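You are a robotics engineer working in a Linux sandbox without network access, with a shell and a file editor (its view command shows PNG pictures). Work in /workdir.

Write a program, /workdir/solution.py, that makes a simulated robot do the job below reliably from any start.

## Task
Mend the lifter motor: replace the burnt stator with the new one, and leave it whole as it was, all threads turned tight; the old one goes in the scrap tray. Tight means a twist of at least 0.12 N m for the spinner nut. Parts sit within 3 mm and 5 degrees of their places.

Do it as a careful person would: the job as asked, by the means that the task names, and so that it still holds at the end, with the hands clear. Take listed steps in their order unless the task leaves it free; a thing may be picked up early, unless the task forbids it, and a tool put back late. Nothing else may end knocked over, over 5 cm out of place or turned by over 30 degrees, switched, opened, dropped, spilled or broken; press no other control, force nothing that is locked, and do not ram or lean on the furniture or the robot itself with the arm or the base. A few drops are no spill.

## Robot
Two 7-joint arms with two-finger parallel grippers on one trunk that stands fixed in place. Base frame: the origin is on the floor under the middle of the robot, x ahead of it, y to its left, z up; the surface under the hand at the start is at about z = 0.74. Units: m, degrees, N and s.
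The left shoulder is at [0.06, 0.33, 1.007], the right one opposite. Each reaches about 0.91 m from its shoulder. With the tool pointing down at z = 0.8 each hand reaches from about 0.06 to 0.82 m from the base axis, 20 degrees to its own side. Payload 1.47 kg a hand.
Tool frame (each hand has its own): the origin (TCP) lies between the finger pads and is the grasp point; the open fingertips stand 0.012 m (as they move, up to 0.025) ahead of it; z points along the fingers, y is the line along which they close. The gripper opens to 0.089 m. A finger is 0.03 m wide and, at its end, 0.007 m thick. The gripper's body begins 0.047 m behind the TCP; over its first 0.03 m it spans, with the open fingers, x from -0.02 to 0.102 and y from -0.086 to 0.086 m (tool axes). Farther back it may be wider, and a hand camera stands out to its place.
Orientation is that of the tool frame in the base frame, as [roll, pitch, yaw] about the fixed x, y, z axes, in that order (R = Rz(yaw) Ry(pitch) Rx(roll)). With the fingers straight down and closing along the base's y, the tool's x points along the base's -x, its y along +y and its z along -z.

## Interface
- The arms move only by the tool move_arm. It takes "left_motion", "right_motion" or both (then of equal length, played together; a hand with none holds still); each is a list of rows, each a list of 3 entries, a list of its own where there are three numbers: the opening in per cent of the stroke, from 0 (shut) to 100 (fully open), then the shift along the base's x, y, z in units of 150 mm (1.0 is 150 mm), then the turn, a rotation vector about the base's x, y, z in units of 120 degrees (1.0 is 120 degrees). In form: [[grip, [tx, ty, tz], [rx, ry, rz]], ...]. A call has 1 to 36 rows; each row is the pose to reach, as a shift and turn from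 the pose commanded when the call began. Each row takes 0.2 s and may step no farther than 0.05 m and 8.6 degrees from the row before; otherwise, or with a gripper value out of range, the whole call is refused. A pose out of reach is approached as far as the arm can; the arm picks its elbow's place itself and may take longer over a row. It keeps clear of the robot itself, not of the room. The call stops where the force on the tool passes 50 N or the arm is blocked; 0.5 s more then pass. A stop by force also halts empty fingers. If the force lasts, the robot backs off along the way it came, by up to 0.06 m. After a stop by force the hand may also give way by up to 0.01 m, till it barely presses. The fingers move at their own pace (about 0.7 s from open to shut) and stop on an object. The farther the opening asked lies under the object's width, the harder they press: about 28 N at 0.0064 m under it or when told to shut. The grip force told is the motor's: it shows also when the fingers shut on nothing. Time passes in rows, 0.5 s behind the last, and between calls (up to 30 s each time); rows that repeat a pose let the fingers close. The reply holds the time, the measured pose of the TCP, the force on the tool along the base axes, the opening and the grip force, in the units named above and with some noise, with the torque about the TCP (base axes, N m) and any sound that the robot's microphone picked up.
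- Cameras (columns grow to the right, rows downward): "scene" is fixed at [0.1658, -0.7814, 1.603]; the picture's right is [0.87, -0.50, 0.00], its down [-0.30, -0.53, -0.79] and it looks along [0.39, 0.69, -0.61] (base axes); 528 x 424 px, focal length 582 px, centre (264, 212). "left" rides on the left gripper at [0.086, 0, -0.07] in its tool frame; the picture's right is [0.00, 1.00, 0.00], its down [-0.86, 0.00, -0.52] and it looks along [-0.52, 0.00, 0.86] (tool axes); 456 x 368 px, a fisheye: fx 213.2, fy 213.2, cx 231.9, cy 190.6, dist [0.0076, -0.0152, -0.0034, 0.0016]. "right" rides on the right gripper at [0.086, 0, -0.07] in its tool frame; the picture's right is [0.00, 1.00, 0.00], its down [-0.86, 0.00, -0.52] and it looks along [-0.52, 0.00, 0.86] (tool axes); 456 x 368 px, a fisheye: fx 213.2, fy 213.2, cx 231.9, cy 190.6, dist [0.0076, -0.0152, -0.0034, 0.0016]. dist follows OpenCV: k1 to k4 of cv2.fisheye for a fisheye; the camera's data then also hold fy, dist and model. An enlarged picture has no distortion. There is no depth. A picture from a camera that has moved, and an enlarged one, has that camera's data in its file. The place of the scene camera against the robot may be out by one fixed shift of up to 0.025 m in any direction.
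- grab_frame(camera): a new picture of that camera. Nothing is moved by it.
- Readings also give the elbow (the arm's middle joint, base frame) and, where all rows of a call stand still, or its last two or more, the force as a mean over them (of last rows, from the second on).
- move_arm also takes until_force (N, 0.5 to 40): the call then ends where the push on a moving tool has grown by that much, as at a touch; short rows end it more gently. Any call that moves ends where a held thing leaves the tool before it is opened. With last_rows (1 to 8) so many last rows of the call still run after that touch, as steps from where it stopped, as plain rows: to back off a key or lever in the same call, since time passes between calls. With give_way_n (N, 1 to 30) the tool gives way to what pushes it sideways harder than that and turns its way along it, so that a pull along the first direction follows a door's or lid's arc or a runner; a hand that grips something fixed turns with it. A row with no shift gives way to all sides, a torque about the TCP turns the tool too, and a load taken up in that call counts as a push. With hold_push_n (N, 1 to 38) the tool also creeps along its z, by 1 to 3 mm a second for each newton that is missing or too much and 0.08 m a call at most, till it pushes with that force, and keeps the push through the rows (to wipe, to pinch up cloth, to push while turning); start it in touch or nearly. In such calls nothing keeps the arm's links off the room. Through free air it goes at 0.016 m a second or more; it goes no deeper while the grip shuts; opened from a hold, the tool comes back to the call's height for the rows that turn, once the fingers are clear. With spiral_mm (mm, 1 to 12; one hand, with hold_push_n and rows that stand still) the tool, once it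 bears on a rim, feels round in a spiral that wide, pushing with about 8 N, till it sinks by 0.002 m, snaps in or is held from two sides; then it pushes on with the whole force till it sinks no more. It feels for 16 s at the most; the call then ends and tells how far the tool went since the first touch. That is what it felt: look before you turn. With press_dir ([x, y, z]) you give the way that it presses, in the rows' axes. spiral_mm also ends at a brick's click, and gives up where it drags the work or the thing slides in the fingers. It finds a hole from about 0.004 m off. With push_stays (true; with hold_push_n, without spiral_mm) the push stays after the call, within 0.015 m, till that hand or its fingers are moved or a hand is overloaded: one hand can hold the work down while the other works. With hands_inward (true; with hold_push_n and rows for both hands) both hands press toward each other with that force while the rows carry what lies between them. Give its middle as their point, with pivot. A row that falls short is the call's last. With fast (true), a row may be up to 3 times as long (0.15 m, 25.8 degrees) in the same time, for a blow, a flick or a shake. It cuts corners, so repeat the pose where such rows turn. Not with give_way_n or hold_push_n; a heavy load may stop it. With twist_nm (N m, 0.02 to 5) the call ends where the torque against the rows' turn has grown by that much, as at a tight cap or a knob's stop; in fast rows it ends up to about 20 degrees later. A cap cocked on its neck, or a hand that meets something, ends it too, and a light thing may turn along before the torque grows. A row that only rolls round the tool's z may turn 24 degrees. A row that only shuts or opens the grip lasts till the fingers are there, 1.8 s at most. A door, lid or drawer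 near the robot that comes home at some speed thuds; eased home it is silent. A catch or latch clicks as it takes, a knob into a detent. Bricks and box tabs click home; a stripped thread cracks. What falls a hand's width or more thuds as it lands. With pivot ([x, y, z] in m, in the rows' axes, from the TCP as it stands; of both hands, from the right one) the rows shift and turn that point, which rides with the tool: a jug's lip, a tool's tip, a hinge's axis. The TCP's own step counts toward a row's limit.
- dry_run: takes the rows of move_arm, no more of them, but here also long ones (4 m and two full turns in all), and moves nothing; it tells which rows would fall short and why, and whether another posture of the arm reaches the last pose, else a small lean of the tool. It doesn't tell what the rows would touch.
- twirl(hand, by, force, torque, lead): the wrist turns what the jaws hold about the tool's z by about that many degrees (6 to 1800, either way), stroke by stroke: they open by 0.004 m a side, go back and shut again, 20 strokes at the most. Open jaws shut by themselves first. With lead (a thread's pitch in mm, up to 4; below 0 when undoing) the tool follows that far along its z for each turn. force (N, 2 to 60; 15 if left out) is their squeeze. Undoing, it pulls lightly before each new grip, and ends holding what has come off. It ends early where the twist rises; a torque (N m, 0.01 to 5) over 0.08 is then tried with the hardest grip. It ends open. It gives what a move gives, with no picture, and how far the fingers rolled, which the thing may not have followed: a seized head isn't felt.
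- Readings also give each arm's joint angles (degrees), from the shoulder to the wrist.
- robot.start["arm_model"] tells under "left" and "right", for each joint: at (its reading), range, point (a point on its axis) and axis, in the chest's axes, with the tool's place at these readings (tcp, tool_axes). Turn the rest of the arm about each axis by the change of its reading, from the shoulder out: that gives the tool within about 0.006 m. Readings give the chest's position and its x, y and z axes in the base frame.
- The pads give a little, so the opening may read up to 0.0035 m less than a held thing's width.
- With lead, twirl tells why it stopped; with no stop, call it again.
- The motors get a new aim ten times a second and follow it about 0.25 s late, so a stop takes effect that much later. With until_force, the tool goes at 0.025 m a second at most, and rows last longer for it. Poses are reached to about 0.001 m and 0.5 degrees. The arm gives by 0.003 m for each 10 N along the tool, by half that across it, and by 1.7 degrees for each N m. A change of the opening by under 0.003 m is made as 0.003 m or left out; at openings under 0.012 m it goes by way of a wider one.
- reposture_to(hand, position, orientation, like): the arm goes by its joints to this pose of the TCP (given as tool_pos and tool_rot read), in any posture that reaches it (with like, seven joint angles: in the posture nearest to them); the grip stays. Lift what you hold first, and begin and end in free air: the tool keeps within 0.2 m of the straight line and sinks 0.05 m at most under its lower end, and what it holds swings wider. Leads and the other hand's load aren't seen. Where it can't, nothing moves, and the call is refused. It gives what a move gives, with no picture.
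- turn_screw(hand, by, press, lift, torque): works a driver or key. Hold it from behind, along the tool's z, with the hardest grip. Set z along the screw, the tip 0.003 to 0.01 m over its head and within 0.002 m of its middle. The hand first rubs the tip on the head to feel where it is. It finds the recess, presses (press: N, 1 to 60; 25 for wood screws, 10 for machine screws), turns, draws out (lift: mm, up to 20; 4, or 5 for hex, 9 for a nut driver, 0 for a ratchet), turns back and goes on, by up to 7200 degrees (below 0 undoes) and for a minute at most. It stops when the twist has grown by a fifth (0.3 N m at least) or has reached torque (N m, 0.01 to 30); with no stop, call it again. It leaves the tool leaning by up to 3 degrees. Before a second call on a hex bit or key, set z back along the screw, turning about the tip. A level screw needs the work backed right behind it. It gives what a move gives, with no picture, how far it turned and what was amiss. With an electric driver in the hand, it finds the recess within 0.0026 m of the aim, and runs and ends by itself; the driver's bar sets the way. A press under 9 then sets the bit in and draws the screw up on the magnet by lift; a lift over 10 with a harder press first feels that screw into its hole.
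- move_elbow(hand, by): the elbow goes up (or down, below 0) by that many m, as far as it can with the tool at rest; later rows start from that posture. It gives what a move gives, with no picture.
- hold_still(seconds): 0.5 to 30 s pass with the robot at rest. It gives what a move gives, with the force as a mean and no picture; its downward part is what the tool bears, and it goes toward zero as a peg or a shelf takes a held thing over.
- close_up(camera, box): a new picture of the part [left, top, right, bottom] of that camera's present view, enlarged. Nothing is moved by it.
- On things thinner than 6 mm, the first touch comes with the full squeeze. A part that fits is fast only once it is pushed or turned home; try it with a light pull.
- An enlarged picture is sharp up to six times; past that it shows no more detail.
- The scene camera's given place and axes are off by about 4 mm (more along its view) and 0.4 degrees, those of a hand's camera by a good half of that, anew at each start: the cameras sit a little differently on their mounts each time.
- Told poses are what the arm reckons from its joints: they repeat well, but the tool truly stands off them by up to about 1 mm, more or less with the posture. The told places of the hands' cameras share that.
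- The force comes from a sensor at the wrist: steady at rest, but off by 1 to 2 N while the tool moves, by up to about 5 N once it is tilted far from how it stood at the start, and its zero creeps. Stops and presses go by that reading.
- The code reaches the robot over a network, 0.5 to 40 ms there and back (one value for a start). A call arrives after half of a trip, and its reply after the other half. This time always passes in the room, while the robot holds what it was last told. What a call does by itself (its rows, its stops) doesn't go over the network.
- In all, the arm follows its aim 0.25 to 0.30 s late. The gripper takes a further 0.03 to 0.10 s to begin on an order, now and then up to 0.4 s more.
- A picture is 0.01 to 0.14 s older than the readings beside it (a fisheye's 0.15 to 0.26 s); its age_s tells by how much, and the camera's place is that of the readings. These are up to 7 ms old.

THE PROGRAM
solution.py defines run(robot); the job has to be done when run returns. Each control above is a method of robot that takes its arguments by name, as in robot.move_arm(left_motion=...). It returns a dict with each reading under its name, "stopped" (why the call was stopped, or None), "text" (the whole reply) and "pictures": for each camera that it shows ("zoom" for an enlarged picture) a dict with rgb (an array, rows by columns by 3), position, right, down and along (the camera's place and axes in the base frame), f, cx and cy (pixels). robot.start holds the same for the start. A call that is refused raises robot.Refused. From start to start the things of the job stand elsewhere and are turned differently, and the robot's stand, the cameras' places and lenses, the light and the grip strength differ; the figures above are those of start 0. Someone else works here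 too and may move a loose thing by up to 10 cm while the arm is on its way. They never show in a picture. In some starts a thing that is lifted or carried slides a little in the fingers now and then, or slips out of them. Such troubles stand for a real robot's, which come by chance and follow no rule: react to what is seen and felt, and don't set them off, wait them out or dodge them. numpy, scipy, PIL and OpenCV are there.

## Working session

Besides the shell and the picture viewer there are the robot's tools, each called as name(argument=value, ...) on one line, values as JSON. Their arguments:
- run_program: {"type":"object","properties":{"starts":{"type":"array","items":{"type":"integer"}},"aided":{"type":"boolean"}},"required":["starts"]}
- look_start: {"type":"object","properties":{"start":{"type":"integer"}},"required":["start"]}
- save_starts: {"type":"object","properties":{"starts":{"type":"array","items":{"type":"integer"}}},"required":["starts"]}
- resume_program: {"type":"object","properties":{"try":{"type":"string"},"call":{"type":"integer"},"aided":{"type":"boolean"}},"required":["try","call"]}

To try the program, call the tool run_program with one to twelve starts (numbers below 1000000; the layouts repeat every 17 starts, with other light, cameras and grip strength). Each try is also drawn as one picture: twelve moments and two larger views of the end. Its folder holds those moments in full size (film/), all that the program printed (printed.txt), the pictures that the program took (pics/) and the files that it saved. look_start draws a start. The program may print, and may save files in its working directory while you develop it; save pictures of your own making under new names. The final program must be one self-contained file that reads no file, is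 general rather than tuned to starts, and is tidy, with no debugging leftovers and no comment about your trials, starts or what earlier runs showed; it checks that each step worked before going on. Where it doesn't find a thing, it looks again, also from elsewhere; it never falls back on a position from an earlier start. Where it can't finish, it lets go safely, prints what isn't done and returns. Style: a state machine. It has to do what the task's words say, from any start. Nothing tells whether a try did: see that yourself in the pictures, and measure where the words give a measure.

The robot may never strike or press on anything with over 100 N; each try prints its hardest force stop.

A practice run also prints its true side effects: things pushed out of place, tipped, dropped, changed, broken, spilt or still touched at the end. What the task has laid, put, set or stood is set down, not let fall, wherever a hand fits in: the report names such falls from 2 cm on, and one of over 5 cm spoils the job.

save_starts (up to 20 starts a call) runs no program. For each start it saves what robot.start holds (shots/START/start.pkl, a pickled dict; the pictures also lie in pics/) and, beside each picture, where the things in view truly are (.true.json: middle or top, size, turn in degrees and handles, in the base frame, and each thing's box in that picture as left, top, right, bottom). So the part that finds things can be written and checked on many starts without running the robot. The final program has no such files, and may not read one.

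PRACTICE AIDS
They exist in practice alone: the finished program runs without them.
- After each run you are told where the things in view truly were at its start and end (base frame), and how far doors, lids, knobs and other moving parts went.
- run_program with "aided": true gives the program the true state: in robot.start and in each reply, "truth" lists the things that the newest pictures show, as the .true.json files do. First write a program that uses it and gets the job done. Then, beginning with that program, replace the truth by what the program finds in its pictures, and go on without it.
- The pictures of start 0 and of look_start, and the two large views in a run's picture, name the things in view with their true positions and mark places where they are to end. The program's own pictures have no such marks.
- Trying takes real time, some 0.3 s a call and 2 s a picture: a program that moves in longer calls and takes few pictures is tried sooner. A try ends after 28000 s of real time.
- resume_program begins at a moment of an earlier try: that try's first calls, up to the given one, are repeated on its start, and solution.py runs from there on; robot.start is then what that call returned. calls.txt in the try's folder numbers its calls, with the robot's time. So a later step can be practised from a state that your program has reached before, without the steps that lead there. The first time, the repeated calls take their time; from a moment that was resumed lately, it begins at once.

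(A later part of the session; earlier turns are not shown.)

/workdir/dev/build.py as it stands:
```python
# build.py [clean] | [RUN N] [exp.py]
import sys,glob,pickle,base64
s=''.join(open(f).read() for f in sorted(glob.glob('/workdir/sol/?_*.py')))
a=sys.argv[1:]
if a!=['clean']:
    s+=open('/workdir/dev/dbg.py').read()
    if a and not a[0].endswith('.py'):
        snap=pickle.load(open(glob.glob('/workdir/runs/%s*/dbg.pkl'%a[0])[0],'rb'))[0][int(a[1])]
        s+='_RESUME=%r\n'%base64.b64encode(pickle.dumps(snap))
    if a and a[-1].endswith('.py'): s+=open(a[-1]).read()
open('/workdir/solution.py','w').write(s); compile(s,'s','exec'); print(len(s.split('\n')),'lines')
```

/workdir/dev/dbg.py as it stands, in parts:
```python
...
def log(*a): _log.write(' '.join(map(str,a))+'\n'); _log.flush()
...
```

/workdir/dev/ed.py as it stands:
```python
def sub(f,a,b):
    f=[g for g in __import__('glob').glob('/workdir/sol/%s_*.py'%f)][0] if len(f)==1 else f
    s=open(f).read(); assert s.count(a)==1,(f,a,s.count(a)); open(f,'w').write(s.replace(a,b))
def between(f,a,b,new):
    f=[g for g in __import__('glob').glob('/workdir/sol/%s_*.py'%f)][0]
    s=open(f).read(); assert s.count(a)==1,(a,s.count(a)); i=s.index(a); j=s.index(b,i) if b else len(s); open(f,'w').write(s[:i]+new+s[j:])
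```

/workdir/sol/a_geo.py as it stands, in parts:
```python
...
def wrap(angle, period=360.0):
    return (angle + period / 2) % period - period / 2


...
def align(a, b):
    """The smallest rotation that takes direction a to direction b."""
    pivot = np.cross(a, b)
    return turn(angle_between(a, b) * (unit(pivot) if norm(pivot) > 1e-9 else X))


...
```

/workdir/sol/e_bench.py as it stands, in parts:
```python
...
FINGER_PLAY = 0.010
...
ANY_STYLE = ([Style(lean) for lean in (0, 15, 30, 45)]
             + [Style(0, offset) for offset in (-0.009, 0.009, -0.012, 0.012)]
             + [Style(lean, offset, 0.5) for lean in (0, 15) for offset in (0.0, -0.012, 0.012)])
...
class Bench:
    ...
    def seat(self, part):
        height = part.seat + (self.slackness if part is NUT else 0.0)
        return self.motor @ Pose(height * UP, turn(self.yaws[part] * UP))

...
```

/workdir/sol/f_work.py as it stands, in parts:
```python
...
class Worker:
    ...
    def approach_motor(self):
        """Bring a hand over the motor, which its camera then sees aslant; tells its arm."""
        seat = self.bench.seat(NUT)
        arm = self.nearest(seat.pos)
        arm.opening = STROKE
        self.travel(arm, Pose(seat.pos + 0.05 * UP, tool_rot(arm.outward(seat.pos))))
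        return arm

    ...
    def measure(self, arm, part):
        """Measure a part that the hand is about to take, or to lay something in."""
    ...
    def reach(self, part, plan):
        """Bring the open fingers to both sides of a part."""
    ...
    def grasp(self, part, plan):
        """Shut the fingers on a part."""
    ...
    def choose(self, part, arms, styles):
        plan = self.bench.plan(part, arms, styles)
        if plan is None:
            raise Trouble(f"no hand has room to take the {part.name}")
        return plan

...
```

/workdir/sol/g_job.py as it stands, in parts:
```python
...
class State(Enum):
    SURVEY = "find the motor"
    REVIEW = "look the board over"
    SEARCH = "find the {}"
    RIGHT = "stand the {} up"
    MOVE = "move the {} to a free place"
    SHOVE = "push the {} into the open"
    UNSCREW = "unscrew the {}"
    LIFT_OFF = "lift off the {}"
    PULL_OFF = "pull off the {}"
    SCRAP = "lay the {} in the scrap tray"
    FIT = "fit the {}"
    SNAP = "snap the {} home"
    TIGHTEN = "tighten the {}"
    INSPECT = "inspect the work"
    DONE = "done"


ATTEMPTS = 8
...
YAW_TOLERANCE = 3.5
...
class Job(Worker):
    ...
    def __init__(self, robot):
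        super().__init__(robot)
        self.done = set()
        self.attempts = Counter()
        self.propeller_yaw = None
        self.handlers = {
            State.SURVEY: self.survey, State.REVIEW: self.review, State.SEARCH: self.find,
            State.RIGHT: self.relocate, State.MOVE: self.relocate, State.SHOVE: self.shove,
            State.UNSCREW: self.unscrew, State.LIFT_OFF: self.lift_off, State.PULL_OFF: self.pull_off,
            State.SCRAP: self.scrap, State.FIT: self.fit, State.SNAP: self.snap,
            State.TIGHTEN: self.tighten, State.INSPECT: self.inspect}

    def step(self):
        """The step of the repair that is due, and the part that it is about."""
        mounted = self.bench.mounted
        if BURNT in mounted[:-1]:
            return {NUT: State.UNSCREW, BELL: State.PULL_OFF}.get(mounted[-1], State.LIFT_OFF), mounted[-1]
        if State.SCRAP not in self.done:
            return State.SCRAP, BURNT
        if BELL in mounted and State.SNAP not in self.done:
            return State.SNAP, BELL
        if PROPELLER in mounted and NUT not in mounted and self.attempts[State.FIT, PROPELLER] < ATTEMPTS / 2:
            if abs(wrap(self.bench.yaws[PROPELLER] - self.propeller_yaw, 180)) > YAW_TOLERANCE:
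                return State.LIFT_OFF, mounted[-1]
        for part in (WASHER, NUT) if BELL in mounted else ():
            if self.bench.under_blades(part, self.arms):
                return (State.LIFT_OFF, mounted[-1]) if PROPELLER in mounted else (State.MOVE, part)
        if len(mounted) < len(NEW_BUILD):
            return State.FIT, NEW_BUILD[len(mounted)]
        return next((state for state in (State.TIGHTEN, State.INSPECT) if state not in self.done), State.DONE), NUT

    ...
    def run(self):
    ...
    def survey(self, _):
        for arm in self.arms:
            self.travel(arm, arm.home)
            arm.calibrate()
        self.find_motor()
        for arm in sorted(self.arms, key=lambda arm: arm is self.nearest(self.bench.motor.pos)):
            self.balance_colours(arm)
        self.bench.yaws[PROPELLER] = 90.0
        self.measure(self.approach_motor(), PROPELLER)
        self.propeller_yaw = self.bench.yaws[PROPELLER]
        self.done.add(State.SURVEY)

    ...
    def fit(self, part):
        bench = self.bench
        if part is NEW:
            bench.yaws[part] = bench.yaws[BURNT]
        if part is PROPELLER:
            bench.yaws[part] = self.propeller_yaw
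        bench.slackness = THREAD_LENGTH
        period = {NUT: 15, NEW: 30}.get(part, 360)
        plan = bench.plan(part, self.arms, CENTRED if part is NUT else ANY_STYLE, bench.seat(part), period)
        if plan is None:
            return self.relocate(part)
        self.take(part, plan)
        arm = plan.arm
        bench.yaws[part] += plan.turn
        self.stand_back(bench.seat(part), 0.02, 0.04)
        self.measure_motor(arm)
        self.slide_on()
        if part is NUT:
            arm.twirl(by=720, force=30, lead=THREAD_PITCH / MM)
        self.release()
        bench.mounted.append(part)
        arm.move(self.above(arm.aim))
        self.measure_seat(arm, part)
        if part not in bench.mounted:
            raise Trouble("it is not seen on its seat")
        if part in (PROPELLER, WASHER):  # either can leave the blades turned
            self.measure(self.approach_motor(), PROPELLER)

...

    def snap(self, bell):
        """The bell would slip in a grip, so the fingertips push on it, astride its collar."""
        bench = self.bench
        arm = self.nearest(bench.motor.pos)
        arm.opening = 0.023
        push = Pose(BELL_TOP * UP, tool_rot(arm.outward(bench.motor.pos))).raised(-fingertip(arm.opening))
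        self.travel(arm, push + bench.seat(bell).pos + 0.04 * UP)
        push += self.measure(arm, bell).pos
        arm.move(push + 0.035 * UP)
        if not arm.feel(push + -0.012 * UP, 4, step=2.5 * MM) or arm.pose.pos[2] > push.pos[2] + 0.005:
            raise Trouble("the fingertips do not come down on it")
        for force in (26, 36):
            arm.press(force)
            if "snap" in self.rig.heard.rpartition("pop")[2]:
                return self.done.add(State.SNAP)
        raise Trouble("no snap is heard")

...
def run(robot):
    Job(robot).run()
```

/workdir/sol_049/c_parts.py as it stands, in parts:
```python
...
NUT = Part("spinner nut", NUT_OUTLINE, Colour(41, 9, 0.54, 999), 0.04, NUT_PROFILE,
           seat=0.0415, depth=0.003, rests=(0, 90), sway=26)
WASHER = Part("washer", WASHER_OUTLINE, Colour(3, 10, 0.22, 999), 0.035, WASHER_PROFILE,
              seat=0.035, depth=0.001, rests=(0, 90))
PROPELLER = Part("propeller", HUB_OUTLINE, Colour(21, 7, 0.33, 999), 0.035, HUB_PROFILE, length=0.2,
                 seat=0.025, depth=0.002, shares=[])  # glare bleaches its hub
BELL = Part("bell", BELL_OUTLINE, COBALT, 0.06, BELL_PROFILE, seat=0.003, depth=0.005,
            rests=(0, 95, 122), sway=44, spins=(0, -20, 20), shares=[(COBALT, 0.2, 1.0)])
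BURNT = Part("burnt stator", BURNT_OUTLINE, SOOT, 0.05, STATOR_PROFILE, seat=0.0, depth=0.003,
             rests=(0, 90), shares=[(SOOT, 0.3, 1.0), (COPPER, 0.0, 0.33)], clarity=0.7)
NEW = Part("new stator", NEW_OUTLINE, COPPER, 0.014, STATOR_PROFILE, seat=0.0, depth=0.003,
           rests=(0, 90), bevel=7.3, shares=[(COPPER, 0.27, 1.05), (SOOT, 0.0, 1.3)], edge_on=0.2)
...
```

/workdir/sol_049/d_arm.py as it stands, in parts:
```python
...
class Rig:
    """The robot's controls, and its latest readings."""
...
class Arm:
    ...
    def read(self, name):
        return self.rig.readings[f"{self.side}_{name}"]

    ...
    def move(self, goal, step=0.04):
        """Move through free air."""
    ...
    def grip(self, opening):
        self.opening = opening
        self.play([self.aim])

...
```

```bash
cd /workdir && cat > /tmp/e.py <<'E'
exec(open('dev/ed.py').read())
sub('g','''        if PROPELLER in mounted and NUT not in mounted and self.attempts[State.FIT, PROPELLER] < ATTEMPTS / 2:
            if abs(wrap(self.bench.yaws[PROPELLER] - self.propeller_yaw, 180)) > YAW_TOLERANCE:
                return State.LIFT_OFF, mounted[-1]
''','''        for part, symmetry, fastener in (NEW, 30, BELL), (PROPELLER, 180, NUT):
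            if part in mounted and fastener not in mounted and self.attempts[State.FIT, part] < ATTEMPTS / 2:
                if abs(wrap(self.bench.yaws[part] - self.old_yaw(part), symmetry)) > YAW_TOLERANCE:
                    return State.LIFT_OFF, mounted[-1]
''')
sub('g','''    def step(self):
''','''    def old_yaw(self, part):
        """How a part, or the one that it replaces, was turned on the motor."""
        return self.propeller_yaw if part is PROPELLER else self.bench.yaws[BURNT if part is NEW else part]

    def step(self):
''')
sub('g','''        if part is NEW:
            bench.yaws[part] = bench.yaws[BURNT]
        if part is PROPELLER:
            bench.yaws[part] = self.propeller_yaw
''','''        bench.yaws[part] = self.old_yaw(part)
''')
sub('g','''        if part in (PROPELLER, WASHER):  # either can leave the blades turned
''','''        if part is NEW:
            self.measure(self.approach_motor(), NEW)
        if part in (PROPELLER, WASHER):  # either can leave the blades turned
''')
E
python /tmp/e.py; python dev/build.py 054_start611 146
```

```text
1966 lines
```

resume_program(try="054_start611", call=146)

```text
start 611: the program ran to its end; ended at 941 s after 224 calls; force stops 0; side effects: none; picture: runs/055_start611/film.png
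truly, at the start (base frame, m): new stator middle [0.641, 0.005, 0.761], turned -170.0 degrees; lifter propeller middle [0.64, 0.13, 0.808], turned -90.0 degrees; propeller washer middle [0.64, 0.13, 0.816], turned -90.0 degrees; motor bell middle [0.64, 0.13, 0.804], turned -90.0 degrees; spinner nut middle [0.64, 0.13, 0.832], turned -90.0 degrees; scrap tray top [0.734, -0.065, 0.758], turned -19.0 degrees; motor boom middle [0.64, 0.196, 0.774], turned -90.0 degrees; motor repair board middle [0.64, 0.13, 0.755], turned -90.0 degrees; orange crew t-shirt middle [0.399, -0.45, 0.77], its own corners (two of the hem, then the upper outer ends) [[0.321, -0.429, 0.742], [0.387, -0.479, 0.745], [0.386, -0.536, 0.741], [0.343, -0.361, 0.741]], the middle of its top edge [0.497, -0.475, 0.749], 18% lying open; scrap tray middle [0.734, -0.065, 0.766], turned -19.0 degrees
truly, at the end (base frame, m): new stator middle [0.641, 0.131, 0.785], turned -178.0 degrees; lifter propeller middle [0.641, 0.13, 0.808], turned -87.0 degrees; propeller washer middle [0.641, 0.13, 0.816], turned -82.0 degrees; motor bell middle [0.641, 0.131, 0.804], turned -90.0 degrees; spinner nut middle [0.641, 0.131, 0.832], turned -91.0 degrees; burnt stator middle [0.734, -0.064, 0.765], turned -49.0 degrees; scrap tray top [0.734, -0.065, 0.758], turned -19.0 degrees; orange crew t-shirt middle [0.399, -0.45, 0.77], its own corners (two of the hem, then the upper outer ends) [[0.321, -0.429, 0.742], [0.387, -0.479, 0.745], [0.386, -0.536, 0.741], [0.343, -0.361, 0.741]], the middle of its top edge [0.497, -0.475, 0.749], 18% lying open; motor boom middle [0.64, 0.196, 0.774], turned -90.0 degrees; motor repair board middle [0.64, 0.13, 0.755], turned -90.0 degrees
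Setback while trying to lift off the new stator: the left arm stopped in row 6 (left hand): the held thing left the tool; the commanded pose is now the measured one.
The motor is mended, and the burnt stator lies in the scrap tray.
```

```bash
cd /workdir && grep -E "^STATE|PRINT|SEAT new|measure_motor new" runs/055_start611/log.txt | cut -c1-120
```

```text
STATE 147 FIT new stator t 466.9
  164 SEAT new stator True mounted 0.84 rise -0.4 yaw 150.9 true None
  166 FIT measure_motor new stator 0.91 [0.6411 0.1299 0.7776] tilt 0.3 yaw 151.2 moved [ 0.3 -0.1 -0.7] 
STATE 168 LIFT_OFF new stator t 497.7
  170 FIT measure_motor new stator 0.92 [0.6414 0.1298 0.7783] tilt 0.6 yaw 156.4 moved [ 0.3 -0.1  0.7] 
PRINT Setback while trying to lift off the new stator: the left arm stopped in row 6 (left hand): the held thing left th
  180 SEAT new stator False not 0.15 rise 1.5 yaw 155.5 true None
STATE 185 FIT new stator t 522.1
  203 SEAT new stator True mounted 0.87 rise -0.2 yaw 60.9 true None
  205 FIT measure_motor new stator 0.91 [0.6412 0.1297 0.7778] tilt 0.4 yaw 61.2 moved [ 0.4 -0.1 -0.6] 
STATE 207 LIFT_OFF new stator t 554.4
  209 FIT measure_motor new stator 0.91 [0.6415 0.1296 0.7784] tilt 0.5 yaw 66.7 moved [ 0.3 -0.   0.6] 
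STATE 222 FIT new stator t 583.1
  240 SEAT new stator True mounted 0.89 rise -0.0 yaw 60.9 true None
  242 FIT measure_motor new stator 0.89 [0.6417 0.13   0.7779] tilt 0.3 yaw 61.2 moved [ 0.9 -0.2 -0.1] 
STATE 247 FIT bell t 617.7
  257 FIT measure_motor new stator 0.88 [0.6415 0.1296 0.7782] tilt 0.4 yaw 62.1 moved [-0.3 -0.4  0.4] 
STATE 266 SNAP bell t 647.5
STATE 275 FIT propeller t 664.6
STATE 301 FIT washer t 703.2
STATE 324 FIT spinner nut t 737.8
STATE 346 TIGHTEN spinner nut t 812.9
STATE 363 INSPECT spinner nut t 929.8
PRINT The motor is mended, and the burnt stator lies in the scrap tray.
```

```bash
cd /workdir && cat > /tmp/e.py <<'E'
exec(open('dev/ed.py').read())
sub('g','''        for part, symmetry, fastener in (NEW, 30, BELL), (PROPELLER, 180, NUT):
            if part in mounted and fastener not in mounted and self.attempts[State.FIT, part] < ATTEMPTS / 2:
                if abs(wrap(self.bench.yaws[part] - self.old_yaw(part), symmetry)) > YAW_TOLERANCE:
                    return State.LIFT_OFF, mounted[-1]
''','''        for part, fastener in (NEW, BELL), (PROPELLER, NUT):
            if part in mounted and fastener not in mounted and abs(self.skew(part)) > YAW_TOLERANCE:
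                if self.attempts[State.ALIGN, part] < ATTEMPTS / 2:
                    return State.ALIGN if part is mounted[-1] else State.LIFT_OFF, mounted[-1]
''')
sub('g','''    def step(self):
''','''    def skew(self, part):
        """How far the new stator's teeth, or the propeller's blades, are turned from how they were."""
        return wrap(self.bench.yaws[part] - self.old_yaw(part), 30 if part is NEW else 180)

    def step(self):
''')
sub('g','''    FIT = "fit the {}"
''','''    FIT = "fit the {}"
    ALIGN = "turn the {} as it was"
''')
sub('g','''State.FIT: self.fit, State.SNAP: self.snap,
            State.TIGHTEN''','''State.FIT: self.fit, State.ALIGN: self.align,
            State.SNAP: self.snap, State.TIGHTEN''')
sub('g','''    def snap(self, bell):
''','''    def align(self, part):
        """Turn a part where it sits."""
        skew, plan = self.skew(part), self.choose(part, self.arms, ANY_STYLE)
        self.reach(part, plan)
        self.grasp(part, plan)
        self.bench.yaws[part] -= skew
        plan.arm.move(self.bench.seat(part) @ plan.grip)
        plan.arm.grip(part.width + FINGER_PLAY)
        self.measure_turn(part)

    def measure_turn(self, part):
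        """Measure how a part is turned on the motor, always from the same place."""
        self.measure(self.approach_motor(), part)

    def snap(self, bell):
''')
sub('g','''        if part is NEW:
            self.measure(self.approach_motor(), NEW)
        if part in (PROPELLER, WASHER):  # either can leave the blades turned
            self.measure(self.approach_motor(), PROPELLER)
''','''        if part in (NEW, PROPELLER, WASHER):
            self.measure_turn(PROPELLER if part is WASHER else part)  # the washer can turn the blades
''')
sub('g','''        self.measure(self.approach_motor(), PROPELLER)
        self.propeller_yaw''','''        self.measure_turn(PROPELLER)
        self.propeller_yaw''')
E
python /tmp/e.py
cat > dev/x_pyaw.py <<'E'
def _EXPERIMENT(j):
    c=Rig.call; last=[None]
    def cc(self,control,**kw):
        r=c(self,control,**kw); o=_T.get('lifter propeller'); b=_T.get('new stator')
        if o and (o['yaw'],b and b['yaw'])!=last[0]: last[0]=(o['yaw'],b and b['yaw']); log('PYAW',_N[0],control,last[0])
        return r
    Rig.call=cc
    f=j.fit; once={}
    def f2(part):
        f(part)
        if part in (WASHER,PROPELLER) and part not in once: once[part]=1; j.bench.yaws[PROPELLER]+=(8 if part is WASHER else -40)
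    j.handlers[State.FIT]=lambda part:(log('STATE',_N[0],'FIT',part.name),f2(part))
    j.run()
E
python dev/build.py 054_start611 146 dev/x_pyaw.py
```

```text
1996 lines
```

resume_program(try="054_start611", call=146, aided=true)

```text
start 611: the program ran to its end; ended at 990 s after 255 calls; force stops 0; side effects: none; picture: runs/056_start611/film.png
truly, at the start (base frame, m): new stator middle [0.641, 0.005, 0.761], turned -170.0 degrees; lifter propeller middle [0.64, 0.13, 0.808], turned -90.0 degrees; propeller washer middle [0.64, 0.13, 0.816], turned -90.0 degrees; motor bell middle [0.64, 0.13, 0.804], turned -90.0 degrees; spinner nut middle [0.64, 0.13, 0.832], turned -90.0 degrees; scrap tray top [0.734, -0.065, 0.758], turned -19.0 degrees; motor boom middle [0.64, 0.196, 0.774], turned -90.0 degrees; motor repair board middle [0.64, 0.13, 0.755], turned -90.0 degrees; orange crew t-shirt middle [0.399, -0.45, 0.77], its own corners (two of the hem, then the upper outer ends) [[0.321, -0.429, 0.742], [0.387, -0.479, 0.745], [0.386, -0.536, 0.741], [0.343, -0.361, 0.741]], the middle of its top edge [0.497, -0.475, 0.749], 18% lying open; scrap tray middle [0.734, -0.065, 0.766], turned -19.0 degrees
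truly, at the end (base frame, m): new stator middle [0.641, 0.131, 0.785], turned -178.0 degrees; lifter propeller middle [0.641, 0.13, 0.808], turned -89.0 degrees; propeller washer middle [0.641, 0.131, 0.816], turned -83.0 degrees; motor bell middle [0.64, 0.131, 0.804], turned 151.0 degrees; spinner nut middle [0.64, 0.131, 0.832], turned -92.0 degrees; burnt stator middle [0.734, -0.064, 0.765], turned -49.0 degrees; scrap tray top [0.734, -0.065, 0.758], turned -19.0 degrees; orange crew t-shirt middle [0.399, -0.45, 0.77], its own corners (two of the hem, then the upper outer ends) [[0.321, -0.429, 0.742], [0.387, -0.479, 0.745], [0.386, -0.536, 0.741], [0.343, -0.361, 0.741]], the middle of its top edge [0.497, -0.475, 0.749], 18% lying open; motor boom middle [0.64, 0.196, 0.774], turned -90.0 degrees; motor repair board middle [0.64, 0.13, 0.755], turned -90.0 degrees
Setback while trying to fit the bell: the left arm stopped in row 6 (left hand): the held thing left the tool; the commanded pose is now the measured one.
Setback while trying to turn the propeller as it was: the propeller lies otherwise than it seemed.
The motor is mended, and the burnt stator lies in the scrap tray.
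```

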